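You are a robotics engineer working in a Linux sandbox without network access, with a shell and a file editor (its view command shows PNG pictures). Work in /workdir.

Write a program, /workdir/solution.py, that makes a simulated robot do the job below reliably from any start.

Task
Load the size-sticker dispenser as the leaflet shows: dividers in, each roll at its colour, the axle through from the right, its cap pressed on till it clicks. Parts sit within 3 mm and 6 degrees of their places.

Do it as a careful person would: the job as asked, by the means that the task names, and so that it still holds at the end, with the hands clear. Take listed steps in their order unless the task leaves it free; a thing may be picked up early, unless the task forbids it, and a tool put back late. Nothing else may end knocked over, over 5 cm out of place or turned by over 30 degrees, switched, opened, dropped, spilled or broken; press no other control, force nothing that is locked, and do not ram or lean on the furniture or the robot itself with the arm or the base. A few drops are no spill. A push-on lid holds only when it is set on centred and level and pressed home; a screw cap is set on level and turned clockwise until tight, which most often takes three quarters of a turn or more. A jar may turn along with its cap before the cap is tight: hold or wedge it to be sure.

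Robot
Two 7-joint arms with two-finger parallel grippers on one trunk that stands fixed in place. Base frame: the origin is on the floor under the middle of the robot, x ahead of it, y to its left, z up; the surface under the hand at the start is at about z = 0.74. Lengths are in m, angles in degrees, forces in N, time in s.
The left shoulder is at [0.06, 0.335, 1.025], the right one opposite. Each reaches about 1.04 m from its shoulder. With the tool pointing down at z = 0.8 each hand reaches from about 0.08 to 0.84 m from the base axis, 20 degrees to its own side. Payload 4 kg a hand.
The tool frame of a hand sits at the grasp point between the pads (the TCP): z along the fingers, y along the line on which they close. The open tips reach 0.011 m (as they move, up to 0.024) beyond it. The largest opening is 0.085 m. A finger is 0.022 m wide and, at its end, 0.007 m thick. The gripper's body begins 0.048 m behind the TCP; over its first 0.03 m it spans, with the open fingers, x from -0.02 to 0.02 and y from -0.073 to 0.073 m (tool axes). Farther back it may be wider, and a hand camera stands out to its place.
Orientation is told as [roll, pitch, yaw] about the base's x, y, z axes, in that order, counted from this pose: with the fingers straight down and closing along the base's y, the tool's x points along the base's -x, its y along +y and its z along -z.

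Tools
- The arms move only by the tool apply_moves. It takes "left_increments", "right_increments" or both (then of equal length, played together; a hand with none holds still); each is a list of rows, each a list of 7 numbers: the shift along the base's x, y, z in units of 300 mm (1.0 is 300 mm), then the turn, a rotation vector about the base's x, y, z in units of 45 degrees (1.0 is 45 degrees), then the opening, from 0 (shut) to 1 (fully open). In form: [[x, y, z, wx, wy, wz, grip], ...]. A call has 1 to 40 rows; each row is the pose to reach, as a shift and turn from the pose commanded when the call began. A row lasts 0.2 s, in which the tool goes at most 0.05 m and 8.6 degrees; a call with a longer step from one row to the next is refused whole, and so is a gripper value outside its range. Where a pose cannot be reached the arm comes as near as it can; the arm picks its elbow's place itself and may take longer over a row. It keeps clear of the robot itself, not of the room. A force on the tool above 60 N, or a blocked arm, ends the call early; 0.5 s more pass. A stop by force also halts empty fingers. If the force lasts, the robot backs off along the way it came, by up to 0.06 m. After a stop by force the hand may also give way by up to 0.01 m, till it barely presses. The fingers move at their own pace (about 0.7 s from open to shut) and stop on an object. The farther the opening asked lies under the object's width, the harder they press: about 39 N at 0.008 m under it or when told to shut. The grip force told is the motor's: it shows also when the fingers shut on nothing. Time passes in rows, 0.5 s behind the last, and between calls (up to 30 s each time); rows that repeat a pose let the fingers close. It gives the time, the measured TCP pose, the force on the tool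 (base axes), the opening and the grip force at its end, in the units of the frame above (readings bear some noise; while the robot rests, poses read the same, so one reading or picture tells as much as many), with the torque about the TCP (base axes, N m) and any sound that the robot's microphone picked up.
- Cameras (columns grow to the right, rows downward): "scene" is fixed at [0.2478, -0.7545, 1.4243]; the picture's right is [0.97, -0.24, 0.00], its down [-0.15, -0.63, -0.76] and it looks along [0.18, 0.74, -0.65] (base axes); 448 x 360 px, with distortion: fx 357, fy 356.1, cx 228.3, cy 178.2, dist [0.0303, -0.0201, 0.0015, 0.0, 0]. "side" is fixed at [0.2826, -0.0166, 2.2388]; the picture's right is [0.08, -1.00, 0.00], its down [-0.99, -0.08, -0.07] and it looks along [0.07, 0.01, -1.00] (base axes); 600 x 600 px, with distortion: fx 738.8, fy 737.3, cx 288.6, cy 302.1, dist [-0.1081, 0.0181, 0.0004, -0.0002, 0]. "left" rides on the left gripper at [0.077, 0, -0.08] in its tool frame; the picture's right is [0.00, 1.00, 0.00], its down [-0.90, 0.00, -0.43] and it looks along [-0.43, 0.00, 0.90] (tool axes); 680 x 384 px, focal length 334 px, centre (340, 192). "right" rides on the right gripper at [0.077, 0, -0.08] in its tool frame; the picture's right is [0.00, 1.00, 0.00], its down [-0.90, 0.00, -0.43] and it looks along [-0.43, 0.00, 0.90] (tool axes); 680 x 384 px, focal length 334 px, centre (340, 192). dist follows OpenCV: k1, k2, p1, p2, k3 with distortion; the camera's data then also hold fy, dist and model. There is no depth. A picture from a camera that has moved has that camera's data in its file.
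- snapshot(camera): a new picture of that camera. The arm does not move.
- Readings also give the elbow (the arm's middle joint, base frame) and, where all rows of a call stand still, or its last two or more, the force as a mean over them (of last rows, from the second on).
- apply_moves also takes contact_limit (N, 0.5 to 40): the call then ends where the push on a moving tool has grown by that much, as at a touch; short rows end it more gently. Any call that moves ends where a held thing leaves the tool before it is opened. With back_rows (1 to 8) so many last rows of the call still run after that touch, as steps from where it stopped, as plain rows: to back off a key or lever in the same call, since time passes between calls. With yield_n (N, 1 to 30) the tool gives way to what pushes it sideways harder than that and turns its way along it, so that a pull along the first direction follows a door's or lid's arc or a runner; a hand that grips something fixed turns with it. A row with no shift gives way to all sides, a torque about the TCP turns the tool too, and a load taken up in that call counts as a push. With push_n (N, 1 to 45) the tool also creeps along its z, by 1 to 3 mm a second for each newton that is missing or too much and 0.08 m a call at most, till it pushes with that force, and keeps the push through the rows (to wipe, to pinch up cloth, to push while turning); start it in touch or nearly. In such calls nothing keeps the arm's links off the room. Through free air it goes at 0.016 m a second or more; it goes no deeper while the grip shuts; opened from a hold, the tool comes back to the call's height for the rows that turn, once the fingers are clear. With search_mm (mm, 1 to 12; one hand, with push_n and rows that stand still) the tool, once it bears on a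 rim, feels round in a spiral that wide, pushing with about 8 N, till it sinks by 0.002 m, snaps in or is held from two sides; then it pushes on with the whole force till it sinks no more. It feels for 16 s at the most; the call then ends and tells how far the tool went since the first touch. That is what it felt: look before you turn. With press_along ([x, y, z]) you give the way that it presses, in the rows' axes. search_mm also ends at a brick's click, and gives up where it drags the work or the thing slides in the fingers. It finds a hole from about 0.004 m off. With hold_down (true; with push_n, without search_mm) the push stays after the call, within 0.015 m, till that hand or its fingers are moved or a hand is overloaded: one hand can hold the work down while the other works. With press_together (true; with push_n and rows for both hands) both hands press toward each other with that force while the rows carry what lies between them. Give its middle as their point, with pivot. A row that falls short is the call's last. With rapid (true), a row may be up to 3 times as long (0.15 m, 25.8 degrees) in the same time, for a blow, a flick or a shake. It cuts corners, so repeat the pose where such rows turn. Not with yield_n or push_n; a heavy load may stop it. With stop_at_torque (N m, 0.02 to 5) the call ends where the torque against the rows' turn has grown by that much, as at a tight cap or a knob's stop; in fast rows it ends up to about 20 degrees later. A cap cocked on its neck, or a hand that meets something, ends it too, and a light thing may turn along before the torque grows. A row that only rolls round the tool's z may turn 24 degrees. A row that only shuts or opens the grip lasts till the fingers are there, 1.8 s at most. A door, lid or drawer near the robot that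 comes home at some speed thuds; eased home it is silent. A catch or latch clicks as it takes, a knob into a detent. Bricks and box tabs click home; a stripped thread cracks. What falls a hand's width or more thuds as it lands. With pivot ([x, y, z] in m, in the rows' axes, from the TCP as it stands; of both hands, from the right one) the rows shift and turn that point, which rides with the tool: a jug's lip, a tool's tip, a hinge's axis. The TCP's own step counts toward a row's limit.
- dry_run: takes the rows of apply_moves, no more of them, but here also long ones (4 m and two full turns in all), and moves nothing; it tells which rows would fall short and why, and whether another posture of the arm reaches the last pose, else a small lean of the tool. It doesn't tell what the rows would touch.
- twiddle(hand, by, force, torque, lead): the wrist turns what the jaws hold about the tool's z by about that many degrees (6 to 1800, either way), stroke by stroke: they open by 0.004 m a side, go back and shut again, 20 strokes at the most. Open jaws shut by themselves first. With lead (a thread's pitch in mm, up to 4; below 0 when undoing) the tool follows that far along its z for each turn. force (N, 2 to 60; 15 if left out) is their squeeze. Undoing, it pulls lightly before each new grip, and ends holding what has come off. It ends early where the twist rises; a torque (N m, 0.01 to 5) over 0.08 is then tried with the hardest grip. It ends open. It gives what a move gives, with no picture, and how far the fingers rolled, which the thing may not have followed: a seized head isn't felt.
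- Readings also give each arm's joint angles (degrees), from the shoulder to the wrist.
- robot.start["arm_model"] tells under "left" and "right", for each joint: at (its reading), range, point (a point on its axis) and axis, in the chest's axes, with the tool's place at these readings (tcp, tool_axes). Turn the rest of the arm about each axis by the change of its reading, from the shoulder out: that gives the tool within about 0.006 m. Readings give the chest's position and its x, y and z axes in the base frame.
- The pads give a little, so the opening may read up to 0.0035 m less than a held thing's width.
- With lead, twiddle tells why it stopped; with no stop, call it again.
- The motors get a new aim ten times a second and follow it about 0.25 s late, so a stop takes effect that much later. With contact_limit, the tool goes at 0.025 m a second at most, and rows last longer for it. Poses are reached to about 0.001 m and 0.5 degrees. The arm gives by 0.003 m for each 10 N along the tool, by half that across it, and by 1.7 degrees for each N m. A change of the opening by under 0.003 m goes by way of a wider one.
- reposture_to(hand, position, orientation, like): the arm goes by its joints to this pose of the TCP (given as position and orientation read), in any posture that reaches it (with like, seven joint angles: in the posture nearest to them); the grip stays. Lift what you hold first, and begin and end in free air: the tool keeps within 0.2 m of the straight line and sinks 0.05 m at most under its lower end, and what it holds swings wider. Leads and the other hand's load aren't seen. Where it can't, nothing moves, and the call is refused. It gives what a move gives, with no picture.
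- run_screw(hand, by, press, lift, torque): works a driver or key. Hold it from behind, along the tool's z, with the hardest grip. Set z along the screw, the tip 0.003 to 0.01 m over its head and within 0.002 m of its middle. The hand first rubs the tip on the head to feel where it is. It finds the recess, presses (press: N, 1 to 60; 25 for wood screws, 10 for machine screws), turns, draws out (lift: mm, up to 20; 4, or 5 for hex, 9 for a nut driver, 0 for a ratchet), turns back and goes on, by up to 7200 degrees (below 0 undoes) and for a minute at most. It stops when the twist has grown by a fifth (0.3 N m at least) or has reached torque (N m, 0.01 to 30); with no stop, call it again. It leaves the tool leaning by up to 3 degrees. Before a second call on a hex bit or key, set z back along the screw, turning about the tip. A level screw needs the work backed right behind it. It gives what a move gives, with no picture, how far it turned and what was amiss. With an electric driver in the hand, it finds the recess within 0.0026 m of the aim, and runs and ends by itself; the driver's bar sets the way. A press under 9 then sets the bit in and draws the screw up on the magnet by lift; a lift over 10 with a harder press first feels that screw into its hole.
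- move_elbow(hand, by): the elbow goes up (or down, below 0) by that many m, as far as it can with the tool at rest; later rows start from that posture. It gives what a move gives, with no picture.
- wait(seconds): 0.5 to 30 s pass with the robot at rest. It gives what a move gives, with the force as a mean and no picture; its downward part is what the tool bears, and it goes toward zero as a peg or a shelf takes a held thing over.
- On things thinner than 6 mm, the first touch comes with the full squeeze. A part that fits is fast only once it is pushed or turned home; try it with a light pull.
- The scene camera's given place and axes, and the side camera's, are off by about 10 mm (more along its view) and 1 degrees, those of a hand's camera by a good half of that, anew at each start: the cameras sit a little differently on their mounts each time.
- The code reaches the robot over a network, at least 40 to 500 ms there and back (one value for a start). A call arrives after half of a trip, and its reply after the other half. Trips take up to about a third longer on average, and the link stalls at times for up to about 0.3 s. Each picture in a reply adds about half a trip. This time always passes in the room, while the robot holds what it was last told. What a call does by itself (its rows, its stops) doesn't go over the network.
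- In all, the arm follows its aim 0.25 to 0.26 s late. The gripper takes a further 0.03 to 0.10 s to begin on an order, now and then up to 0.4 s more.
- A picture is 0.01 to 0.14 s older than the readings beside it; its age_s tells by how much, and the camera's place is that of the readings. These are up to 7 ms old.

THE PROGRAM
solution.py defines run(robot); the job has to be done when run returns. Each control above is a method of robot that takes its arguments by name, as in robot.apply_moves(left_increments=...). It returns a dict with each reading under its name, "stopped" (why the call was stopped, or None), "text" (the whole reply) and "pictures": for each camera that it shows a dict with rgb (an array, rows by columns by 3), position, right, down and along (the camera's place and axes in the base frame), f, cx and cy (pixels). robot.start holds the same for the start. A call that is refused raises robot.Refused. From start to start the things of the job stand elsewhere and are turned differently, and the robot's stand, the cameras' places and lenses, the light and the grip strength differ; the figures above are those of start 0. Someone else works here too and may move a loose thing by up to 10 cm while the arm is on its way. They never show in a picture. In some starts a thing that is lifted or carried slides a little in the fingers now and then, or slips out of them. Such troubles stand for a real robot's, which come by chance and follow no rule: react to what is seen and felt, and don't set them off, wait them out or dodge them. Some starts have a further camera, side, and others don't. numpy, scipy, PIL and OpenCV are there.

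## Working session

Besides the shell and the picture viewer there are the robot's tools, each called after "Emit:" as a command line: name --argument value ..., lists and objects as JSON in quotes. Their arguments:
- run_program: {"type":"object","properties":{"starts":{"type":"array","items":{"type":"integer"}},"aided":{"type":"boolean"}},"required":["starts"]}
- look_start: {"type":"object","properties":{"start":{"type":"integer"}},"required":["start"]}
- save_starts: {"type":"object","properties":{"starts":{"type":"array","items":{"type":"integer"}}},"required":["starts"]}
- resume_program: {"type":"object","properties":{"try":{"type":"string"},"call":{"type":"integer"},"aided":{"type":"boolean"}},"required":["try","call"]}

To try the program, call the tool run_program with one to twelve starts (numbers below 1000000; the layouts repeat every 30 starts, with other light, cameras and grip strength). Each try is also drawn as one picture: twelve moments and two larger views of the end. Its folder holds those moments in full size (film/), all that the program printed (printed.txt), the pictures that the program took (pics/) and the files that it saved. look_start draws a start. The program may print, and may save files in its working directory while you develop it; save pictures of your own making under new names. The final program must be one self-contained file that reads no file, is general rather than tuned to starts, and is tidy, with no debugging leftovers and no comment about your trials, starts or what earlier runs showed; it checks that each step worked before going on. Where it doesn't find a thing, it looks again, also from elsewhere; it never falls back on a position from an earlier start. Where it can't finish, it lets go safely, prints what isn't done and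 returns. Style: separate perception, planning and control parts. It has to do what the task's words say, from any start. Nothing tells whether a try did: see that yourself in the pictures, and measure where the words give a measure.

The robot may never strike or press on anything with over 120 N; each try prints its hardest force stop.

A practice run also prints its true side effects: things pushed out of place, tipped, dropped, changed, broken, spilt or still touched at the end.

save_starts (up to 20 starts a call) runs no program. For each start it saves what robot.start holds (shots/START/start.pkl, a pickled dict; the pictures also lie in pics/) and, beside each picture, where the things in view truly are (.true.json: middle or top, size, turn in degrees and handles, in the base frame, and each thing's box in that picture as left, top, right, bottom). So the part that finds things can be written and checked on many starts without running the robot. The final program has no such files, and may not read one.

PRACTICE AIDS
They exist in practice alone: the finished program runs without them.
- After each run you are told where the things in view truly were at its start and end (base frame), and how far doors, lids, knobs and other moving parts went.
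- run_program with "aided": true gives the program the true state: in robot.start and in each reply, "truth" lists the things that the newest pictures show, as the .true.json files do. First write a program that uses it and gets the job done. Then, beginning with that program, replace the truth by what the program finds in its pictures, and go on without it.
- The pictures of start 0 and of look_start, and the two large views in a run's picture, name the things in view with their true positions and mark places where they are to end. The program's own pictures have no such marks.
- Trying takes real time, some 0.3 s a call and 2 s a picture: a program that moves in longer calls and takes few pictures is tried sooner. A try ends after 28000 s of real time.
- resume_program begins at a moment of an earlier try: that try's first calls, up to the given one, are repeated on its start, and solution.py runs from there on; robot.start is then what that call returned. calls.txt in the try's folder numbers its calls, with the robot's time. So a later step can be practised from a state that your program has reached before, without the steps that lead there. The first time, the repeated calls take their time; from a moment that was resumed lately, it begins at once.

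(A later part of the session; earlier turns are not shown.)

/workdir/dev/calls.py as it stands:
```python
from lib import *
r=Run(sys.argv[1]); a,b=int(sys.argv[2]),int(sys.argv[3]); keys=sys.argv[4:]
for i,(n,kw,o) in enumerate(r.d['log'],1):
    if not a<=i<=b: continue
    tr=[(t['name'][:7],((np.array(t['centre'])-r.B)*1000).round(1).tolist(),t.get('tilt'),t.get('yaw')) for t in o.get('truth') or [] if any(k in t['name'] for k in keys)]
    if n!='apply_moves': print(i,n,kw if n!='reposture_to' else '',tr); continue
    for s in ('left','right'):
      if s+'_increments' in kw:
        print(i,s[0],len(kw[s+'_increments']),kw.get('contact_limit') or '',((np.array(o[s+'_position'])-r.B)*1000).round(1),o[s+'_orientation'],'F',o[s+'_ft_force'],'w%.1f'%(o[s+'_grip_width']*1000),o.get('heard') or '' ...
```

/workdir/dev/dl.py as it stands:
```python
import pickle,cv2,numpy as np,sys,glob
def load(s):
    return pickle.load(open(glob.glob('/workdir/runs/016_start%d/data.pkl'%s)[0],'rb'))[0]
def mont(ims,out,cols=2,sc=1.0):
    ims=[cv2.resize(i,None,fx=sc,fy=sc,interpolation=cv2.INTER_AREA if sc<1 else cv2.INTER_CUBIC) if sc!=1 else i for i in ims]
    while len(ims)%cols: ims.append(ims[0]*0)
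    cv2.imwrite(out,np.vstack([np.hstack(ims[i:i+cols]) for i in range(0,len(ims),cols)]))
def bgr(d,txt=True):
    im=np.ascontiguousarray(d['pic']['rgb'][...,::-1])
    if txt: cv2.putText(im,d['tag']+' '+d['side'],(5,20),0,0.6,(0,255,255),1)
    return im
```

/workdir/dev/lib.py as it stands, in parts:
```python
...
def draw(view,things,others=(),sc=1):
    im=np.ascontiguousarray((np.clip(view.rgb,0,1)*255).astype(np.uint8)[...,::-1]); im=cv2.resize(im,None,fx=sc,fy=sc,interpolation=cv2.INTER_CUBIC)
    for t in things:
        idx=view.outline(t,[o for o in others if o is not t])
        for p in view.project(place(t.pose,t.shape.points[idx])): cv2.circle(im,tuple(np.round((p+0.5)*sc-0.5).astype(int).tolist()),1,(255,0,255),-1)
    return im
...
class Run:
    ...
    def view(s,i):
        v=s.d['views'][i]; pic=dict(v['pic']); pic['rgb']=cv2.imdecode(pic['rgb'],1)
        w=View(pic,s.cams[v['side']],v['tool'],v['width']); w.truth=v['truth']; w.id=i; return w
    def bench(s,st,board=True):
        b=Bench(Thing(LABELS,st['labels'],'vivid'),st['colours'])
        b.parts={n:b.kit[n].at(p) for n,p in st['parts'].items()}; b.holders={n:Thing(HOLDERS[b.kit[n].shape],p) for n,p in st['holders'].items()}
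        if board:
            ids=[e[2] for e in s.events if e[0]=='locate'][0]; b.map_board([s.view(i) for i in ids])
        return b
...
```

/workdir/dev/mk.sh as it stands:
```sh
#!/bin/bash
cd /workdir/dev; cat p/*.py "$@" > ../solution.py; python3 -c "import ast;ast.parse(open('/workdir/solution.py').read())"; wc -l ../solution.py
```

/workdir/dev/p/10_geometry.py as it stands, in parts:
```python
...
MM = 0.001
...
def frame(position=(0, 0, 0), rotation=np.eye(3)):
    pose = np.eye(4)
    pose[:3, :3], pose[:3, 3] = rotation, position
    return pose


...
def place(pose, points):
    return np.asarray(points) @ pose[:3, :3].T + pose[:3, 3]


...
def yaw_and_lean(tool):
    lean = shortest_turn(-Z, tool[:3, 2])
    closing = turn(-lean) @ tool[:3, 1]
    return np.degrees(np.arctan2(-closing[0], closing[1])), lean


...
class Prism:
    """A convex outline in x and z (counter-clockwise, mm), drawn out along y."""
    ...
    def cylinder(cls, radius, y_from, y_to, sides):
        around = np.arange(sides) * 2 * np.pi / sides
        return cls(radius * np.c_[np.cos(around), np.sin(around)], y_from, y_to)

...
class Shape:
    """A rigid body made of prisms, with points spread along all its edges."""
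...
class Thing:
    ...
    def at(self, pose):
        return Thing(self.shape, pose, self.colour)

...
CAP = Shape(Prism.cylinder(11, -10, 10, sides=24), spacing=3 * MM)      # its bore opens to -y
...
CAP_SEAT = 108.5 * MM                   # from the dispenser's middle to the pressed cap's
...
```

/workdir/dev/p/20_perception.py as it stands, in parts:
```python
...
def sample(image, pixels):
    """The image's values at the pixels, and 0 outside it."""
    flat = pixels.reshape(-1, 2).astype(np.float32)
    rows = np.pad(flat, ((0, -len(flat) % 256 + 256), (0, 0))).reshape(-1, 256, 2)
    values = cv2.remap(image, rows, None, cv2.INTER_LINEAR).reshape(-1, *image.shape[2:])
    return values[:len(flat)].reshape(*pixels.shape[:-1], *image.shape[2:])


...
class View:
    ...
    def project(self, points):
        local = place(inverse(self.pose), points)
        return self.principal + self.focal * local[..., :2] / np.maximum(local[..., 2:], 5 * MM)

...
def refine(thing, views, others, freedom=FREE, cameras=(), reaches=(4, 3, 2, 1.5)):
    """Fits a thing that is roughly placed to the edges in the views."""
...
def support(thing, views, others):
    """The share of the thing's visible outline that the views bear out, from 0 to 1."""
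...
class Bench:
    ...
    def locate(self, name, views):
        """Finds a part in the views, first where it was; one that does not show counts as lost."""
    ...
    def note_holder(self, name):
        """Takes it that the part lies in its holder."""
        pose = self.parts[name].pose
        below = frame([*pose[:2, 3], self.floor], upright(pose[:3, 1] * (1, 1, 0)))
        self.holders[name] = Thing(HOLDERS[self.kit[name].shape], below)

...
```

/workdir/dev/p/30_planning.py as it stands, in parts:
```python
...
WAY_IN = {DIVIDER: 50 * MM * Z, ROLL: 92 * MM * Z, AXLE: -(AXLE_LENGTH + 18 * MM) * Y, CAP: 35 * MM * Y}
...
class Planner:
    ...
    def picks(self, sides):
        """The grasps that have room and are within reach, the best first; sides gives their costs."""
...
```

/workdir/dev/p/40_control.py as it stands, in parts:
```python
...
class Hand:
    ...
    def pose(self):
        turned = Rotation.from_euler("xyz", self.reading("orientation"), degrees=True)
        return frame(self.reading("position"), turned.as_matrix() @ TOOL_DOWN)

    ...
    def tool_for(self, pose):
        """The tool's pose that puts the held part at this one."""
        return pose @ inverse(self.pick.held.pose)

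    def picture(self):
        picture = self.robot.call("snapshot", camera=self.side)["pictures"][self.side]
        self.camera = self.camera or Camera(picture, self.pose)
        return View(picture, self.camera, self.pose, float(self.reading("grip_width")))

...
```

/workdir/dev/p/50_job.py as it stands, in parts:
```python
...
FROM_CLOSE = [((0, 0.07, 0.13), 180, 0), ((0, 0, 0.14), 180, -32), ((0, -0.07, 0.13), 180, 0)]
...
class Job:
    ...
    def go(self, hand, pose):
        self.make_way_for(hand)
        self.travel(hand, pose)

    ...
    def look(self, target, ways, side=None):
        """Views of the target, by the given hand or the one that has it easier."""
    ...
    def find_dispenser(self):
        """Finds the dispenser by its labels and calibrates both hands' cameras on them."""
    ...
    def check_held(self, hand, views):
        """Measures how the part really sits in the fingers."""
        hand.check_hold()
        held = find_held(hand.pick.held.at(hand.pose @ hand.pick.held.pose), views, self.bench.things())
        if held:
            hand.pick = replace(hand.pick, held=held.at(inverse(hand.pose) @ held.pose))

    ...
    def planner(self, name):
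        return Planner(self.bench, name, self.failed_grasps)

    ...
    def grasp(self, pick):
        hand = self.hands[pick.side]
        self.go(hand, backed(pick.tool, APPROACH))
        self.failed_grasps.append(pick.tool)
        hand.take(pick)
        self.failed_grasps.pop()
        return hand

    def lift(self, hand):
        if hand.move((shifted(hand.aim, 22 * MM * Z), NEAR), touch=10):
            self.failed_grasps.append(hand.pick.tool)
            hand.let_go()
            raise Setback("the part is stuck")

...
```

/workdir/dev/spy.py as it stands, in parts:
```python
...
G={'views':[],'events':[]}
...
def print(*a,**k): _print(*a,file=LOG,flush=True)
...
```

```bash
cd /workdir/dev; cat > t1.py <<'E'
from lib import *
r=Run('023_start36')
e=[e for e in r.events if e[0]=='plan' and e[1]=='cap'][0]; b=r.bench(e[3],False); cap=b.parts['cap']
ims=[]
for i in (29,30,31,32):
    v=r.view(i); im=draw(v,[cap],[],4); c=((v.project(cap.centre)+0.5)*4).astype(int)
    im=cv2.copyMakeBorder(im,200,200,200,200,0); ims.append(im[c[1]+30:c[1]+370,c[0]+30:c[0]+370])
h=[e for e in r.events if e[0]=='held'][1]
v=r.view(33); a=draw(v,[cap.at(h[1][1])],[],2)
cv2.imwrite('/workdir/tmp/a.png',np.vstack([np.hstack(ims),a]))
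E
python3 t1.py; python3 calls.py 023_start36 95 135 cap axle
```

```text
95 r 16 4 [  53.2 -109.9   48. ] [-15.0, -1.2, -89.6] F [0.4, 0.2, 0.4] w50.1   [('axle', [50.1, -3.9, 37.5], 90, -180.0), ('end cap', [50.1, 144.1, 39.5], 89, 177.0)]
96 r 1  [  53.1 -109.8   48. ] [-15.0, -1.2, -89.6] F [-0.2, 0.3, 0.3] w21.7   [('axle', [50.1, -3.9, 37.5], 90, -180.0), ('end cap', [50.1, 144.1, 39.5], 89, 177.0)]
97 snapshot {'camera': 'left'} [('axle', [50.1, -3.9, 37.5], 90, -180.0), ('end cap', [50.1, 144.1, 39.5], 89, 177.0)]
98 l 35 4 [ 49.6 121.5  61.5] [-0.1, 0.9, -90.1] F [0.8, 1.2, -0.3] w21.5  row 31 (left hand): TOUCH; the commanded [('axle', [50.1, -5.9, 37.5], 90, -180.0), ('end cap', [50.1, 119.1, 42.5], 90, -179.0)]
99 l 2  [ 49.7 124.3  61. ] [-0.1, 0.9, -90.1] F [-0.4, 0.1, 0.5] w21.5   [('axle', [50.1, -5.9, 37.5], 90, -180.0), ('end cap', [50.1, 122.1, 42.5], 90, -179.0)]
100 l 1  [ 49.7 124.1  61.1] [-0.1, 0.9, -90.1] F [0.2, 0.2, -0.3] w21.5   [('axle', [50.1, -5.9, 37.5], 90, -180.0), ('end cap', [50.1, 122.1, 42.5], 90, -179.0)]
101 l 11 4 [ 49.9 119.4  60.3] [0.0, 1.3, -89.9] F [-0.3, 1.0, 0.2] w21.5  row 10 (left hand): TOUCH; the commanded [('axle', [50.1, -7.9, 37.5], 90, -180.0), ('end cap', [50.1, 117.1, 41.5], 91, -176.0)]
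102 l 4  [ 49.9 123.7  60.1] [-0.1, 1.3, -89.9] F [0.3, -0.6, 0.5] w21.5   [('axle', [50.1, -6.9, 37.5], 90, -180.0), ('end cap', [50.1, 122.1, 41.5], 91, -176.0)]
103 l 2  [ 50.2 124.4  61.1] [0.3, 1.0, -89.9] F [0.5, -0.4, 0.8] w21.5   [('axle', [50.1, -7.9, 37.5], 90, -180.0), ('end cap', [50.1, 123.1, 42.5], 90, -178.0)]
104 l 11 4 [ 50.6 117.8  61.6] [0.4, 1.2, -89.8] F [0.4, 3.6, 0.6] w21.5   [('axle', [51.1, -8.9, 37.5], 90, 180.0), ('end cap', [51.1, 116.1, 42.5], 91, -177.0)]
105 l 6  [ 50.4 123.4  61.1] [0.3, 1.0, -89.9] F [-0.6, -0.2, -1.0] w21.5   [('axle', [50.1, -6.9, 37.5], 90, -180.0), ('end cap', [51.1, 121.1, 42.5], 90, -178.0)]
106 l 1  [ 50.7 123.9  62.4] [-0.3, 0.9, -90.4] F [-0.7, -0.6, 0.8] w21.5   [('axle', [50.1, -7.9, 37.5], 90, -180.0), ('end cap', [51.1, 122.1, 43.5], 90, -179.0)]
107 l 11 4 [ 51.  118.   61.5] [-0.4, 1.1, -90.3] F [0.5, 3.2, 0.0] w21.5   [('axle', [50.1, -8.9, 37.5], 90, -180.0), ('end cap', [51.1, 116.1, 42.5], 90, -178.0)]
108 l 6  [ 50.6 124.9  62.3] [-0.3, 0.8, -90.4] F [-0.2, -0.6, 0.2] w21.5   [('axle', [50.1, -6.9, 37.5], 90, -180.0), ('end cap', [50.1, 123.1, 43.5], 90, -179.0)]
109 l 1  [ 50.1 124.   62. ] [0.0, 1.3, -89.9] F [-0.8, -0.2, 0.5] w21.5   [('axle', [50.1, -7.9, 37.5], 90, -180.0), ('end cap', [50.1, 122.1, 43.5], 91, -176.0)]
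110 l 11 4 [ 50.  117.9  62. ] [0.0, 1.5, -89.8] F [0.0, 3.0, 0.6] w21.5   [('axle', [51.1, -8.9, 37.5], 90, 180.0), ('end cap', [50.1, 116.1, 43.5], 91, -175.0)]
111 l 6  [ 49.5 124.2  61.9] [-0.1, 1.2, -89.9] F [-0.5, 0.7, 0.1] w21.5   [('axle', [50.1, -6.9, 37.5], 90, -180.0), ('end cap', [50.1, 122.1, 43.5], 91, -177.0)]
112 l 1  [ 49.8 123.7  62.4] [0.0, 1.3, -89.9] F [0.2, -0.7, 0.1] w21.5   [('axle', [50.1, -7.9, 37.5], 90, -180.0), ('end cap', [50.1, 122.1, 43.5], 91, -176.0)]
113 l 11 4 [ 49.3 117.9  61.8] [0.3, 1.4, -89.8] F [0.7, 1.2, -0.2] w21.5  row 11 (left hand): TOUCH; the commanded [('axle', [51.1, -8.9, 37.5], 90, -180.0), ('end cap', [49.1, 116.1, 43.5], 91, -176.0)]
114 l 5  [ 49.1 124.5  61.6] [0.2, 1.3, -90.2] F [0.2, 0.1, -0.1] w21.5   [('axle', [51.1, -8.9, 37.5], 90, -180.0), ('end cap', [49.1, 123.1, 42.5], 91, -177.0)]
115 l 1  [ 48.9 124.2  60.5] [-0.1, 0.9, -90.2] F [-0.4, -0.1, -0.1] w21.5   [('axle', [51.1, -8.9, 37.5], 90, -180.0), ('end cap', [49.1, 122.1, 41.5], 90, -179.0)]
116 l 11 4 [ 49.5 116.9  61.3] [0.0, 1.1, -90.2] F [0.2, 2.0, 0.7] w21.5   [('axle', [51.1, -9.9, 37.5], 90, 180.0), ('end cap', [49.1, 115.1, 42.5], 90, -177.0)]
117 l 2 4 [ 49.8 116.4  61.2] [-0.2, 1.2, -90.2] F [-1.2, 3.3, 1.5] w21.5   [('axle', [51.1, -10.9, 37.5], 90, 180.0), ('end cap', [50.1, 114.1, 42.5], 91, -177.0)]
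118 l 3  [ 49.9 116.2  61. ] [0.0, 1.3, -90.0] F [-1.0, 5.8, 0.9] w21.5   [('axle', [51.1, -10.9, 37.5], 90, 180.0), ('end cap', [50.1, 114.1, 42.5], 91, -176.0)]
118 r 3  [  53.9 -116.8   48.2] [-15.1, -1.3, -89.6] F [-1.3, -7.2, -0.1] w21.7   [('axle', [51.1, -10.9, 37.5], 90, 180.0), ('end cap', [50.1, 114.1, 42.5], 91, -176.0)]
119 l 3  [ 50.2 116.1  60.6] [0.0, 1.3, -89.8] F [-0.9, 7.7, 0.6] w21.5   [('axle', [51.1, -10.9, 37.5], 90, 180.0), ('end cap', [50.1, 114.1, 41.5], 91, -176.0)]
119 r 3  [  53.9 -116.8   48.2] [-15.1, -1.4, -89.6] F [-1.1, -8.6, 1.6] w21.7   [('axle', [51.1, -10.9, 37.5], 90, 180.0), ('end cap', [50.1, 114.1, 41.5], 91, -176.0)]
120 l 3  [ 50.6 115.9  60.6] [0.0, 1.6, -89.7] F [-1.9, 10.5, -0.3] w21.5   [('axle', [51.1, -9.9, 37.5], 90, 180.0), ('end cap', [51.1, 114.1, 41.5], 91, -174.0)]
120 r 3  [  53.9 -116.6   48.2] [-15.1, -1.6, -89.7] F [-1.4, -12.1, 1.5] w21.7   [('axle', [51.1, -9.9, 37.5], 90, 180.0), ('end cap', [51.1, 114.1, 41.5], 91, -174.0)]
121 l 3  [ 51.1 115.8  60.3] [0.0, 1.8, -89.6] F [-0.7, 14.2, 1.9] w21.5   [('axle', [51.1, -9.9, 37.5], 90, 180.0), ('end cap', [51.1, 114.1, 41.5], 91, -173.0)]
121 r 3  [  53.9 -116.5   48.1] [-15.1, -1.8, -89.7] F [-0.8, -14.0, 1.8] w21.7   [('axle', [51.1, -9.9, 37.5], 90, 180.0), ('end cap', [51.1, 114.1, 41.5], 91, -173.0)]
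122 l 3  [ 51.5 115.9  60.2] [-0.1, 2.1, -89.5] F [-1.3, 16.6, 0.1] w21.5   [('axle', [51.1, -9.9, 37.5], 90, -180.0), ('end cap', [51.1, 114.1, 41.5], 91, -171.0)]
122 r 3  [  53.9 -116.4   48.1] [-15.2, -2.0, -89.8] F [-1.3, -16.4, 2.2] w21.7   [('axle', [51.1, -9.9, 37.5], 90, -180.0), ('end cap', [51.1, 114.1, 41.5], 91, -171.0)]
123 l 3  [ 51.8 115.8  60.1] [-0.1, 2.3, -89.4] F [-0.9, 18.8, 0.5] w21.5   [('axle', [51.1, -9.9, 37.5], 90, -180.0), ('end cap', [52.1, 114.1, 41.5], 92, -170.0)]
123 r 3  [  53.9 -116.4   48.1] [-15.2, -2.2, -89.8] F [-1.5, -19.3, 2.6] w21.7   [('axle', [51.1, -9.9, 37.5], 90, -180.0), ('end cap', [52.1, 114.1, 41.5], 92, -170.0)]
124 l 3  [ 52.3 115.6  59.9] [-0.1, 2.5, -89.3] F [-1.0, 20.5, 1.5] w21.5   [('axle', [51.1, -9.9, 37.5], 90, -180.0), ('end cap', [52.1, 114.1, 41.5], 92, -169.0)]
124 r 3  [  54.  -116.2   48.1] [-15.2, -2.4, -89.8] F [-2.1, -22.8, 3.6] w21.7   [('axle', [51.1, -9.9, 37.5], 90, -180.0), ('end cap', [52.1, 114.1, 41.5], 92, -169.0)]
125 l 3  [ 52.6 115.2  59.8] [-0.1, 2.6, -89.3] F [-1.5, 22.1, 2.6] w21.5   [('axle', [51.1, -9.9, 37.5], 90, -180.0), ('end cap', [52.1, 114.1, 41.5], 93, -162.0)]
125 r 3  [  54.  -115.9   48. ] [-15.2, -2.8, -89.8] F [-2.6, -25.3, 4.1] w21.7   [('axle', [51.1, -9.9, 37.5], 90, -180.0), ('end cap', [52.1, 114.1, 41.5], 93, -162.0)]
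126 l 3  [ 52.6 113.8  59.6] [0.0, 2.7, -89.2] F [-0.7, 24.5, 3.1] w21.5   [('axle', [51.1, -9.9, 37.5], 90, -180.0), ('end cap', [53.1, 114.1, 41.5], 95, -154.0)]
126 r 3  [  54.1 -114.7   47.8] [-15.2, -2.8, -89.8] F [-3.3, -26.0, 4.1] w21.7   [('axle', [51.1, -9.9, 37.5], 90, -180.0), ('end cap', [53.1, 114.1, 41.5], 95, -154.0)]
127 l 3  [ 53.  111.9  59.5] [-0.1, 2.7, -89.2] F [-1.4, 23.5, 1.7] w21.5   [('axle', [51.1, -9.9, 37.5], 90, -180.0), ('end cap', [53.1, 114.1, 41.5], 96, -151.0)]
127 r 3  [  53.8 -112.8   47.7] [-15.2, -2.8, -89.8] F [-2.5, -25.4, 3.4] w21.7   [('axle', [51.1, -9.9, 37.5], 90, -180.0), ('end cap', [53.1, 114.1, 41.5], 96, -151.0)]
128 l 3  [ 53.3 111.7  59.9] [0.0, 2.9, -89.1] F [-1.4, 26.1, 2.1] w21.5   [('axle', [51.1, -9.9, 37.5], 90, -180.0), ('end cap', [53.1, 114.1, 41.5], 97, -150.0)]
128 r 3  [  54.  -110.7   47.4] [-15.2, -2.8, -89.8] F [-2.2, -24.8, 1.1] w21.7   [('axle', [51.1, -9.9, 37.5], 90, -180.0), ('end cap', [53.1, 114.1, 41.5], 97, -150.0)]
129 l 3  [ 53.4 109.2  60.4] [0.0, 2.7, -89.2] F [-2.3, 26.2, 2.8] w21.5   [('axle', [51.1, -9.9, 37.5], 90, 180.0), ('end cap', [53.1, 114.1, 42.5], 102, -132.0)]
129 r 3  [  53.7 -109.4   47.6] [-15.2, -2.7, -89.8] F [-2.5, -25.6, 1.4] w21.7   [('axle', [51.1, -9.9, 37.5], 90, 180.0), ('end cap', [53.1, 114.1, 42.5], 102, -132.0)]
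130 l 3  [ 49.3 113.   60.7] [0.0, 0.7, -90.0] F [-0.1, 0.1, 0.1] w21.5   [('axle', [50.1, -14.9, 38.5], 90, -179.0), ('end cap', [49.1, 117.1, 43.5], 100, -139.0)]
130 r 3  [  53.2 -114.4   48.2] [-15.0, -1.4, -89.6] F [0.2, -0.9, -0.2] w21.7   [('axle', [50.1, -14.9, 38.5], 90, -179.0), ('end cap', [49.1, 117.1, 43.5], 100, -139.0)]
131 l 1  [ 49.3 113.   60.9] [0.0, 0.7, -90.1] F [-0.2, -0.4, -0.3] w31.9   [('axle', [50.1, -14.9, 38.5], 90, -179.0), ('end cap', [49.1, 118.1, 10.5], 90, -180.0)]
132 l 6  [ 49.8 112.  121.5] [0.1, 0.7, -90.1] F [0.7, 0.0, -0.8] w31.9   [('axle', [50.1, -14.9, 38.5], 90, -179.0), ('end cap', [49.1, 118.1, 10.5], 90, -180.0)]
133 r 1  [  53.2 -114.5   48. ] [-15.0, -1.3, -89.6] F [-0.1, 0.7, -0.5] w32.5   [('axle', [50.1, -14.9, 37.5], 90, -180.0), ('end cap', [49.1, 118.1, 10.5], 90, -180.0)]
134 r 6  [  68.3 -112.6  106.1] [-15.0, -1.3, -89.6] F [0.0, 0.6, 0.5] w32.5   [('axle', [50.1, -14.9, 37.5], 90, -180.0), ('end cap', [49.1, 118.1, 10.5], 90, -180.0)]
135 r 21  [-160.2 -443.2  301.8] [0.0, 0.1, 179.9] F [0.4, -0.4, 0.5] w32.5   [('axle', [50.1, -14.9, 37.5], 90, -180.0), ('end cap', [49.1, 118.1, 10.5], 90, -180.0)]
```

View /workdir/tmp/a.png

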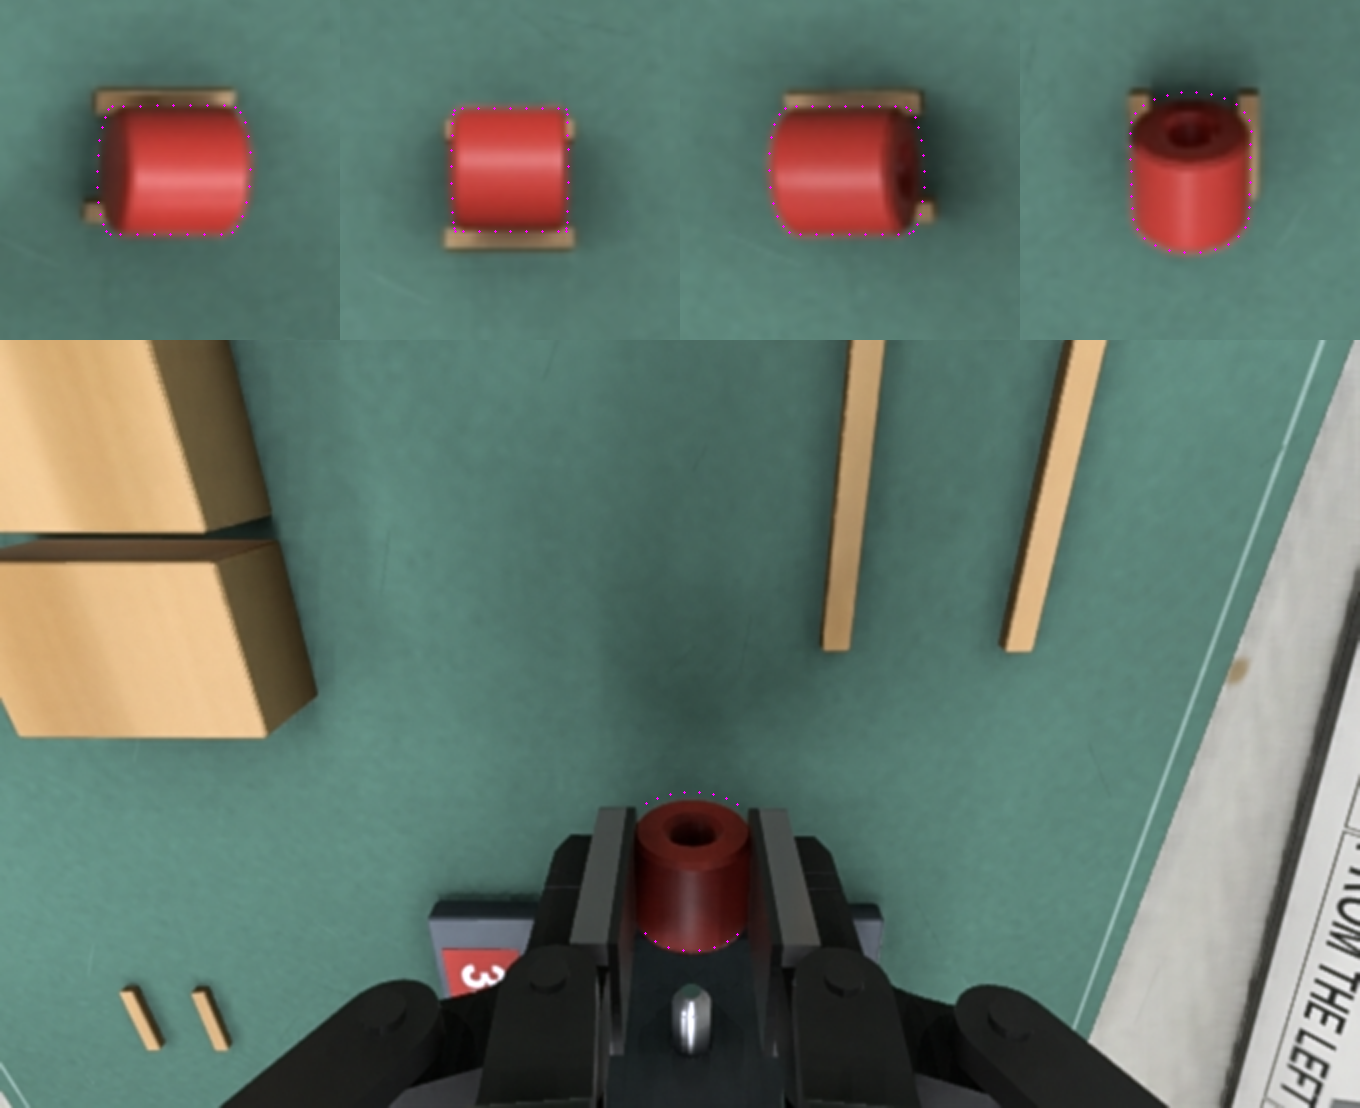

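```bash
cd /workdir/dev; cat > x_cap.py <<'E'

def setup(job):
    job.find_dispenser(); b=job.bench
    c=G['B']+[-0.099,0.06,0.011]
    b.parts['cap']=b.kit['cap'].at(frame(c)); b.note_holder('cap')
    views=job.look(c,FROM_CLOSE); b.locate('cap',views); cap=b.parts['cap']
    for end in (-1,1):
        out=end*Y; yaw=np.degrees(np.arctan2(-out[1],-out[0]))
        job.look(cap.centre,[(0.07*out+0.115*Z,yaw,0),(0.13*out+0.115*Z,yaw,0)])
    pick=next(p for p in job.planner('cap').picks({'left':0}) if abs(yaw_and_lean(p.tool)[0]+90)<10)
    hand=job.grasp(pick); b.parts.pop('cap'); job.lift(hand)
    job.go(hand,hand.tool_for(b.labels.pose@frame(WAY_IN[CAP])@frame(CAP_SEAT*Y)))
    job.check_held(hand,[hand.picture()])
    job.work=job.finish=lambda:None
E
./mk.sh spy.py x_cap.py
```

```text
1744 ../solution.py
```

Emit:
run_program --starts '[61,66,72,90,104,115]' --aided true

```text
start 61: the program ran to its end; ended at 116 s after 48 calls; force stops 0; side effects: none; picture: runs/024_start61/film.png
truly, at the start (base frame, m): red sticker roll middle [0.59, 0.01, 0.777], turned 0.0 degrees; yellow sticker roll middle [0.59, -0.6, 0.777], turned 0.0 degrees; green sticker roll middle [0.59, -0.46, 0.777], turned 0.0 degrees; blue sticker roll middle [0.59, 0.08, 0.777], turned 0.0 degrees; purple sticker roll middle [0.59, -0.53, 0.777], turned 0.0 degrees; orange sticker roll middle [0.59, -0.06, 0.777], turned 0.0 degrees; divider middle [0.43, 0.1, 0.788], turned -90.0 degrees; divider middle [0.43, 0.06, 0.788], turned -90.0 degrees; divider middle [0.43, 0.02, 0.788], turned -90.0 degrees; divider middle [0.43, -0.02, 0.788], turned -90.0 degrees; divider middle [0.43, -0.06, 0.788], turned -90.0 degrees; axle middle [0.429, -0.515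, 0.767], turned -180.0 degrees; end cap middle [0.391, -0.2, 0.76], turned 0.0 degrees; sticker dispenser middle [0.531, -0.26, 0.779], turned -90.0 degrees; sticker kit board middle [0.49, -0.26, 0.755], turned -90.0 degrees; red heater lead middle [0.64, 0.32, 0.743]
truly, at the end (base frame, m): red sticker roll middle [0.59, 0.01, 0.777], turned 0.0 degrees; yellow sticker roll middle [0.59, -0.6, 0.777], turned 0.0 degrees; green sticker roll middle [0.59, -0.46, 0.777], turned 0.0 degrees; blue sticker roll middle [0.59, 0.08, 0.777], turned 0.0 degrees; purple sticker roll middle [0.59, -0.53, 0.777], turned 0.0 degrees; orange sticker roll middle [0.59, -0.06, 0.777], turned 0.0 degrees; divider middle [0.43, 0.1, 0.788], turned -90.0 degrees; divider middle [0.43, 0.06, 0.788], turned -90.0 degrees; divider middle [0.43, 0.02, 0.788], turned -90.0 degrees; divider middle [0.43, -0.02, 0.788], turned -90.0 degrees; divider middle [0.43, -0.06, 0.788], turned -90.0 degrees; axle middle [0.429, -0.515, 0.767], turned -180.0 degrees; end cap middle [0.391, -0.2, 0.76], turned 0.0 degrees; sticker kit board middle [0.49, -0.26, 0.755], turned -90.0 degrees; sticker dispenser middle [0.531, -0.26, 0.779], turned -90.0 degrees
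Traceback (most recent call last):
  File "solution.py", line 1724, in run
    setup(job); job.work(); job.finish(); say('end')
    ~~~~~^^^^^
  File "solution.py", line 1740, in setup
    pick=next(p for p in job.planner('cap').picks({'left':0}) if abs(yaw_and_lean(p.tool)[0]+90)<10)
  File "solution.py", line 1740, in <genexpr>
    pick=next(p for p in job.planner('cap').picks({'left':0}) if abs(yaw_and_lean(p.tool)[0]+90)<10)
                         ~~~~~~~~~~~~~~~~~~~~~~~~^^^^^^^^^^^^
  File "solution.py", line 960, in picks
    level = self.bench.level_at(part.centre)
  File "solution.py", line 733, in level_at
    beside = self.board.shape.prisms[0].heights(place(inverse(self.board.pose), [*point[:2], self.floor]))
             ^^^^^^^^^^^^^^^^
AttributeError: 'NoneType' object has no attribute 'shape'
Traceback (most recent call last):

start 66: the program ran to its end; ended at 108 s after 47 calls; force stops 0; side effects: none; picture: runs/024_start66/film.png
truly, at the start (base frame, m): red sticker roll middle [0.59, 0.16, 0.777], turned 0.0 degrees; yellow sticker roll middle [0.59, -0.45, 0.777], turned 0.0 degrees; green sticker roll middle [0.59, -0.31, 0.777], turned 0.0 degrees; blue sticker roll middle [0.59, 0.23, 0.777], turned 0.0 degrees; purple sticker roll middle [0.59, -0.38, 0.777], turned 0.0 degrees; orange sticker roll middle [0.59, 0.09, 0.777], turned 0.0 degrees; divider middle [0.43, 0.25, 0.788], turned -90.0 degrees; divider middle [0.43, 0.21, 0.788], turned -90.0 degrees; divider middle [0.43, 0.17, 0.788], turned -90.0 degrees; divider middle [0.43, 0.13, 0.788], turned -90.0 degrees; divider middle [0.43, 0.09, 0.788], turned -90.0 degrees; axle middle [0.429, -0.365, 0.767], turned -180.0 degrees; end cap middle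 [0.391, -0.05, 0.76], turned 0.0 degrees; sticker kit board middle [0.49, -0.11, 0.755], turned -90.0 degrees; sticker dispenser middle [0.531, -0.11, 0.779], turned -90.0 degrees; red heater lead middle [0.64, 0.47, 0.743]
truly, at the end (base frame, m): red sticker roll middle [0.59, 0.16, 0.777], turned 0.0 degrees; yellow sticker roll middle [0.59, -0.45, 0.777], turned 0.0 degrees; green sticker roll middle [0.59, -0.31, 0.777], turned 0.0 degrees; blue sticker roll middle [0.59, 0.23, 0.777], turned 0.0 degrees; purple sticker roll middle [0.59, -0.38, 0.777], turned 0.0 degrees; orange sticker roll middle [0.59, 0.09, 0.777], turned 0.0 degrees; divider middle [0.43, 0.25, 0.788], turned -90.0 degrees; divider middle [0.43, 0.21, 0.788], turned -90.0 degrees; divider middle [0.43, 0.17, 0.788], turned -90.0 degrees; divider middle [0.43, 0.13, 0.788], turned -90.0 degrees; divider middle [0.43, 0.09, 0.788], turned -90.0 degrees; axle middle [0.429, -0.365, 0.767], turned -180.0 degrees; end cap middle [0.391, -0.05, 0.76], turned 0.0 degrees; sticker kit board middle [0.49, -0.11, 0.755], turned -90.0 degrees; sticker dispenser middle [0.531, -0.11, 0.779], turned -90.0 degrees; dispenser leaflet middle [0.809, -0.064, 0.873], turned -80.0 degrees
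Traceback (most recent call last):
  File "solution.py", line 1724, in run
    setup(job); job.work(); job.finish(); say('end')
    ~~~~~^^^^^
  File "solution.py", line 1740, in setup
    pick=next(p for p in job.planner('cap').picks({'left':0}) if abs(yaw_and_lean(p.tool)[0]+90)<10)
  File "solution.py", line 1740, in <genexpr>
    pick=next(p for p in job.planner('cap').picks({'left':0}) if abs(yaw_and_lean(p.tool)[0]+90)<10)
                         ~~~~~~~~~~~~~~~~~~~~~~~~^^^^^^^^^^^^
  File "solution.py", line 960, in picks
    level = self.bench.level_at(part.centre)
  File "solution.py", line 733, in level_at
    beside = self.board.shape.prisms[0].heights(place(inverse(self.board.pose), [*point[:2], self.floor]))
             ^^^^^^^^^^^^^^^^
AttributeError: 'NoneType' object has no attribute 'shape'
Traceback (most recent call last):

start 72: the program ran to its end; ended at 93 s after 47 calls; force stops 0; side effects: none; picture: runs/024_start72/film.png
truly, at the start (base frame, m): red sticker roll middle [0.49, 0.01, 0.777], turned 0.0 degrees; yellow sticker roll middle [0.49, -0.6, 0.777], turned 0.0 degrees; green sticker roll middle [0.49, -0.46, 0.777], turned 0.0 degrees; blue sticker roll middle [0.49, 0.08, 0.777], turned 0.0 degrees; purple sticker roll middle [0.49, -0.53, 0.777], turned 0.0 degrees; orange sticker roll middle [0.49, -0.06, 0.777], turned 0.0 degrees; divider middle [0.33, 0.1, 0.788], turned -90.0 degrees; divider middle [0.33, 0.06, 0.788], turned -90.0 degrees; divider middle [0.33, 0.02, 0.788], turned -90.0 degrees; divider middle [0.33, -0.02, 0.788], turned -90.0 degrees; divider middle [0.33, -0.06, 0.788], turned -90.0 degrees; axle middle [0.329, -0.515, 0.767], turned -180.0 degrees; end cap middle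 [0.291, -0.2, 0.76], turned 0.0 degrees; red heater lead middle [0.54, 0.32, 0.743]; sticker dispenser middle [0.431, -0.26, 0.779], turned -90.0 degrees; red heater plug middle [0.644, 0.296, 0.747], turned -90.0 degrees
truly, at the end (base frame, m): red sticker roll middle [0.49, 0.01, 0.777], turned 0.0 degrees; yellow sticker roll middle [0.49, -0.6, 0.777], turned 0.0 degrees; green sticker roll middle [0.49, -0.46, 0.777], turned 0.0 degrees; blue sticker roll middle [0.49, 0.08, 0.777], turned 0.0 degrees; purple sticker roll middle [0.49, -0.53, 0.777], turned 0.0 degrees; orange sticker roll middle [0.49, -0.06, 0.777], turned 0.0 degrees; divider middle [0.33, 0.1, 0.788], turned -90.0 degrees; divider middle [0.33, 0.06, 0.788], turned -90.0 degrees; divider middle [0.33, 0.02, 0.788], turned -90.0 degrees; divider middle [0.33, -0.02, 0.788], turned -90.0 degrees; divider middle [0.33, -0.06, 0.788], turned -90.0 degrees; axle middle [0.329, -0.515, 0.767], turned -180.0 degrees; end cap middle [0.291, -0.2, 0.76], turned 0.0 degrees; sticker kit board middle [0.39, -0.26, 0.755], turned -90.0 degrees; sticker dispenser middle [0.431, -0.26, 0.779], turned -90.0 degrees
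Traceback (most recent call last):
  File "solution.py", line 1724, in run
    setup(job); job.work(); job.finish(); say('end')
    ~~~~~^^^^^
  File "solution.py", line 1740, in setup
    pick=next(p for p in job.planner('cap').picks({'left':0}) if abs(yaw_and_lean(p.tool)[0]+90)<10)
  File "solution.py", line 1740, in <genexpr>
    pick=next(p for p in job.planner('cap').picks({'left':0}) if abs(yaw_and_lean(p.tool)[0]+90)<10)
                         ~~~~~~~~~~~~~~~~~~~~~~~~^^^^^^^^^^^^
  File "solution.py", line 960, in picks
    level = self.bench.level_at(part.centre)
  File "solution.py", line 733, in level_at
    beside = self.board.shape.prisms[0].heights(place(inverse(self.board.pose), [*point[:2], self.floor]))
             ^^^^^^^^^^^^^^^^
AttributeError: 'NoneType' object has no attribute 'shape'
Traceback (most recent call last):

start 90: the program ran to its end; ended at 88 s after 47 calls; force stops 0; side effects: none; picture: runs/024_start90/film.png
truly, at the start (base frame, m): red sticker roll middle [0.49, 0.21, 0.777], turned 0.0 degrees; yellow sticker roll middle [0.49, -0.4, 0.777], turned 0.0 degrees; green sticker roll middle [0.49, -0.26, 0.777], turned 0.0 degrees; blue sticker roll middle [0.49, 0.28, 0.777], turned 0.0 degrees; purple sticker roll middle [0.49, -0.33, 0.777], turned 0.0 degrees; orange sticker roll middle [0.49, 0.14, 0.777], turned 0.0 degrees; divider middle [0.33, 0.3, 0.788], turned -90.0 degrees; divider middle [0.33, 0.26, 0.788], turned -90.0 degrees; divider middle [0.33, 0.22, 0.788], turned -90.0 degrees; divider middle [0.33, 0.18, 0.788], turned -90.0 degrees; divider middle [0.33, 0.14, 0.788], turned -90.0 degrees; axle middle [0.329, -0.315, 0.767], turned 180.0 degrees; end cap middle [0.291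, 0.0, 0.76], turned 0.0 degrees; sticker dispenser middle [0.431, -0.06, 0.779], turned -90.0 degrees; red heater lead middle [0.54, 0.52, 0.743]; sticker kit board middle [0.39, -0.06, 0.755], turned -90.0 degrees
truly, at the end (base frame, m): red sticker roll middle [0.49, 0.21, 0.777], turned 0.0 degrees; yellow sticker roll middle [0.49, -0.4, 0.777], turned 0.0 degrees; green sticker roll middle [0.49, -0.26, 0.777], turned 0.0 degrees; blue sticker roll middle [0.49, 0.28, 0.777], turned 0.0 degrees; purple sticker roll middle [0.49, -0.33, 0.777], turned 0.0 degrees; orange sticker roll middle [0.49, 0.14, 0.777], turned 0.0 degrees; divider middle [0.33, 0.3, 0.788], turned -90.0 degrees; divider middle [0.33, 0.26, 0.788], turned -90.0 degrees; divider middle [0.33, 0.22, 0.788], turned -90.0 degrees; divider middle [0.33, 0.18, 0.788], turned -90.0 degrees; divider middle [0.33, 0.14, 0.788], turned -90.0 degrees; axle middle [0.329, -0.315, 0.767], turned 180.0 degrees; end cap middle [0.291, 0.0, 0.76], turned 0.0 degrees; sticker kit board middle [0.39, -0.06, 0.755], turned -90.0 degrees; sticker dispenser middle [0.431, -0.06, 0.779], turned -90.0 degrees; dispenser leaflet middle [0.709, -0.035, 0.873], turned -83.0 degrees
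Traceback (most recent call last):
  File "solution.py", line 1724, in run
    setup(job); job.work(); job.finish(); say('end')
    ~~~~~^^^^^
  File "solution.py", line 1740, in setup
    pick=next(p for p in job.planner('cap').picks({'left':0}) if abs(yaw_and_lean(p.tool)[0]+90)<10)
  File "solution.py", line 1740, in <genexpr>
    pick=next(p for p in job.planner('cap').picks({'left':0}) if abs(yaw_and_lean(p.tool)[0]+90)<10)
                         ~~~~~~~~~~~~~~~~~~~~~~~~^^^^^^^^^^^^
  File "solution.py", line 960, in picks
    level = self.bench.level_at(part.centre)
  File "solution.py", line 733, in level_at
    beside = self.board.shape.prisms[0].heights(place(inverse(self.board.pose), [*point[:2], self.floor]))
             ^^^^^^^^^^^^^^^^
AttributeError: 'NoneType' object has no attribute 'shape'
Traceback (most recent call last):

start 104: the program ran to its end; ended at 88 s after 47 calls; force stops 0; side effects: none; picture: runs/024_start104/film.png
truly, at the start (base frame, m): red sticker roll middle [0.54, 0.21, 0.777], turned 0.0 degrees; yellow sticker roll middle [0.54, -0.4, 0.777], turned 0.0 degrees; green sticker roll middle [0.54, -0.26, 0.777], turned 0.0 degrees; blue sticker roll middle [0.54, 0.28, 0.777], turned 0.0 degrees; purple sticker roll middle [0.54, -0.33, 0.777], turned 0.0 degrees; orange sticker roll middle [0.54, 0.14, 0.777], turned 0.0 degrees; divider middle [0.38, 0.3, 0.788], turned -90.0 degrees; divider middle [0.38, 0.26, 0.788], turned -90.0 degrees; divider middle [0.38, 0.22, 0.788], turned -90.0 degrees; divider middle [0.38, 0.18, 0.788], turned -90.0 degrees; divider middle [0.38, 0.14, 0.788], turned -90.0 degrees; axle middle [0.379, -0.315, 0.767], turned 180.0 degrees; end cap middle [0.341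, 0.0, 0.76], turned 0.0 degrees; red heater lead middle [0.59, 0.52, 0.743]; white probe lead middle [0.59, 0.619, 0.743]; sticker kit board middle [0.44, -0.06, 0.755], turned -90.0 degrees
truly, at the end (base frame, m): red sticker roll middle [0.54, 0.21, 0.777], turned 0.0 degrees; yellow sticker roll middle [0.54, -0.4, 0.777], turned 0.0 degrees; green sticker roll middle [0.54, -0.26, 0.777], turned 0.0 degrees; blue sticker roll middle [0.54, 0.28, 0.777], turned 0.0 degrees; purple sticker roll middle [0.54, -0.33, 0.777], turned 0.0 degrees; orange sticker roll middle [0.54, 0.14, 0.777], turned 0.0 degrees; divider middle [0.38, 0.3, 0.788], turned -90.0 degrees; divider middle [0.38, 0.26, 0.788], turned -90.0 degrees; divider middle [0.38, 0.22, 0.788], turned -90.0 degrees; divider middle [0.38, 0.18, 0.788], turned -90.0 degrees; divider middle [0.38, 0.14, 0.788], turned -90.0 degrees; axle middle [0.379, -0.315, 0.767], turned 180.0 degrees; end cap middle [0.341, 0.0, 0.76], turned 0.0 degrees; sticker kit board middle [0.44, -0.06, 0.755], turned -90.0 degrees; sticker dispenser middle [0.481, -0.06, 0.779], turned -90.0 degrees
Traceback (most recent call last):
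  File "solution.py", line 1724, in run
    setup(job); job.work(); job.finish(); say('end')
    ~~~~~^^^^^
  File "solution.py", line 1740, in setup
    pick=next(p for p in job.planner('cap').picks({'left':0}) if abs(yaw_and_lean(p.tool)[0]+90)<10)
  File "solution.py", line 1740, in <genexpr>
    pick=next(p for p in job.planner('cap').picks({'left':0}) if abs(yaw_and_lean(p.tool)[0]+90)<10)
                         ~~~~~~~~~~~~~~~~~~~~~~~~^^^^^^^^^^^^
  File "solution.py", line 960, in picks
    level = self.bench.level_at(part.centre)
  File "solution.py", line 733, in level_at
    beside = self.board.shape.prisms[0].heights(place(inverse(self.board.pose), [*point[:2], self.floor]))
             ^^^^^^^^^^^^^^^^
AttributeError: 'NoneType' object has no attribute 'shape'
Traceback (most recent call last):

start 115: the program ran to its end; ended at 99 s after 47 calls; force stops 0; side effects: none; picture: runs/024_start115/film.png
truly, at the start (base frame, m): red sticker roll middle [0.54, 0.11, 0.777], turned 0.0 degrees; yellow sticker roll middle [0.54, -0.5, 0.777], turned 0.0 degrees; green sticker roll middle [0.54, -0.36, 0.777], turned 0.0 degrees; blue sticker roll middle [0.54, 0.18, 0.777], turned 0.0 degrees; purple sticker roll middle [0.54, -0.43, 0.777], turned 0.0 degrees; orange sticker roll middle [0.54, 0.04, 0.777], turned 0.0 degrees; divider middle [0.38, 0.2, 0.788], turned -90.0 degrees; divider middle [0.38, 0.16, 0.788], turned -90.0 degrees; divider middle [0.38, 0.12, 0.788], turned -90.0 degrees; divider middle [0.38, 0.08, 0.788], turned -90.0 degrees; divider middle [0.38, 0.04, 0.788], turned -90.0 degrees; axle middle [0.379, -0.415, 0.767], turned -180.0 degrees; end cap middle [0.341, -0.1, 0.76], turned 0.0 degrees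; sticker dispenser middle [0.481, -0.16, 0.779], turned -90.0 degrees; sticker kit board middle [0.44, -0.16, 0.755], turned -90.0 degrees; red heater lead middle [0.59, 0.42, 0.743]
truly, at the end (base frame, m): red sticker roll middle [0.54, 0.11, 0.777], turned 0.0 degrees; yellow sticker roll middle [0.54, -0.5, 0.777], turned 0.0 degrees; green sticker roll middle [0.54, -0.36, 0.777], turned 0.0 degrees; blue sticker roll middle [0.54, 0.18, 0.777], turned 0.0 degrees; purple sticker roll middle [0.54, -0.43, 0.777], turned 0.0 degrees; orange sticker roll middle [0.54, 0.04, 0.777], turned 0.0 degrees; divider middle [0.38, 0.2, 0.788], turned -90.0 degrees; divider middle [0.38, 0.16, 0.788], turned -90.0 degrees; divider middle [0.38, 0.12, 0.788], turned -90.0 degrees; divider middle [0.38, 0.08, 0.788], turned -90.0 degrees; divider middle [0.38, 0.04, 0.788], turned -90.0 degrees; axle middle [0.379, -0.415, 0.767], turned -180.0 degrees; end cap middle [0.341, -0.1, 0.76], turned 0.0 degrees; sticker kit board middle [0.44, -0.16, 0.755], turned -90.0 degrees; sticker dispenser middle [0.481, -0.16, 0.779], turned -90.0 degrees; dispenser leaflet middle [0.762, -0.132, 0.873], turned -94.0 degrees
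Traceback (most recent call last):
  File "solution.py", line 1724, in run
    setup(job); job.work(); job.finish(); say('end')
    ~~~~~^^^^^
  File "solution.py", line 1740, in setup
    pick=next(p for p in job.planner('cap').picks({'left':0}) if abs(yaw_and_lean(p.tool)[0]+90)<10)
  File "solution.py", line 1740, in <genexpr>
    pick=next(p for p in job.planner('cap').picks({'left':0}) if abs(yaw_and_lean(p.tool)[0]+90)<10)
                         ~~~~~~~~~~~~~~~~~~~~~~~~^^^^^^^^^^^^
  File "solution.py", line 960, in picks
    level = self.bench.level_at(part.centre)
  File "solution.py", line 733, in level_at
    beside = self.board.shape.prisms[0].heights(place(inverse(self.board.pose), [*point[:2], self.floor]))
             ^^^^^^^^^^^^^^^^
AttributeError: 'NoneType' object has no attribute 'shape'
Traceback (most recent call last):
```

```bash
cd /workdir/dev; cat > t1.py <<'E'
from lib import *
rows=[]
for s in (61,66,72,90,104,115):
    r=Run('024_start%d'%s); n=len(r.d['views']); vs=[r.view(i) for i in range(n-7,n)]
    true=Thing(CAP,frame(r.B+[-0.099,0.06,0.0105]),'red')
    fits=[]
    for shape in (CAP,Shape(Prism.cylinder(11,-9.5,9.5,sides=24),spacing=3*MM),Shape(Prism.cylinder(10.7,-9.5,9.5,sides=24),spacing=3*MM)):
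        f=refine(Thing(shape,true.pose,'red'),vs[:3],[]); g=refine(f,vs,[]); fits+=[(f.centre-true.centre)/MM,round(support(f,vs[:3],[]),2),(g.centre-true.centre)/MM]
    print(s,*fits)
    cap=refine(true,vs[:3],[])
    ims=[]
    for v,end in zip([vs[2]]+vs[3:5]+[vs[0]]+vs[5:],(-1,-1,-1,1,1,1)):
        g=np.mgrid[-14:14:0.25,-14:14:0.25]*MM
        P=np.stack([g[1],0*g[0]+end*10*MM,-g[0]],-1)
        im=sample(v.rgb,v.project(place(cap.pose,P))); ims.append((np.clip(im*1.8,0,1)*255).astype(np.uint8)[...,::-1])
        c=((v.project(cap.centre))).astype(int); ims.append(cv2.resize((np.clip(cv2.getRectSubPix(v.rgb,(56,56),tuple(map(float,c))),0,1)*255).astype(np.uint8)[...,::-1],(112,112),interpolation=cv2.INTER_CUBIC))
    rows.append(np.hstack(ims))
cv2.imwrite('/workdir/tmp/a.png',np.vstack(rows))
E
python3 t1.py
```

```text
61 [-0.44 -0.05 -0.88] 0.77 [-0.44 -0.21 -0.18] [-0.56 -0.2  -0.49] 0.87 [-0.38 -0.21  0.  ] [-0.45 -0.19 -0.44] 0.88 [-0.33 -0.22 -0.  ]
66 [-0.44 -0.23  0.3 ] 0.75 [-0.4  -0.34  0.11] [-0.27 -0.2   0.22] 0.84 [-0.14 -0.28  0.36] [-0.31 -0.19  0.47] 0.86 [-0.27 -0.28  0.28]
72 [-0.3   0.01 -0.63] 0.76 [-0.27  0.04 -0.34] [-0.36 -0.04 -0.92] 0.87 [-0.3   0.04 -0.13] [-0.33 -0.01 -0.62] 0.88 [-0.21  0.02 -0.07]
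90 [-0.35 -0.27 -0.55] 0.74 [-0.25 -0.26 -0.15] [-0.22 -0.16  0.05] 0.87 [-0.39 -0.18 -0.02] [-0.21 -0.15  0.24] 0.87 [-0.32 -0.16  0.03]
104 [-0.15 -0.1   0.29] 0.7 [-0.31 -0.11 -0.2 ] [-0.46 -0.18  0.01] 0.87 [-0.36 -0.16 -0.19] [-0.3  -0.17  0.09] 0.87 [-0.43 -0.17 -0.23]
115 [-0.65 -0.02 -0.2 ] 0.75 [-0.48 -0.32 -0.14] [-0.5  -0.08 -0.12] 0.84 [-0.31 -0.18  0.12] [-0.48 -0.05  0.17] 0.86 [-0.39 -0.21  0.1 ]
```

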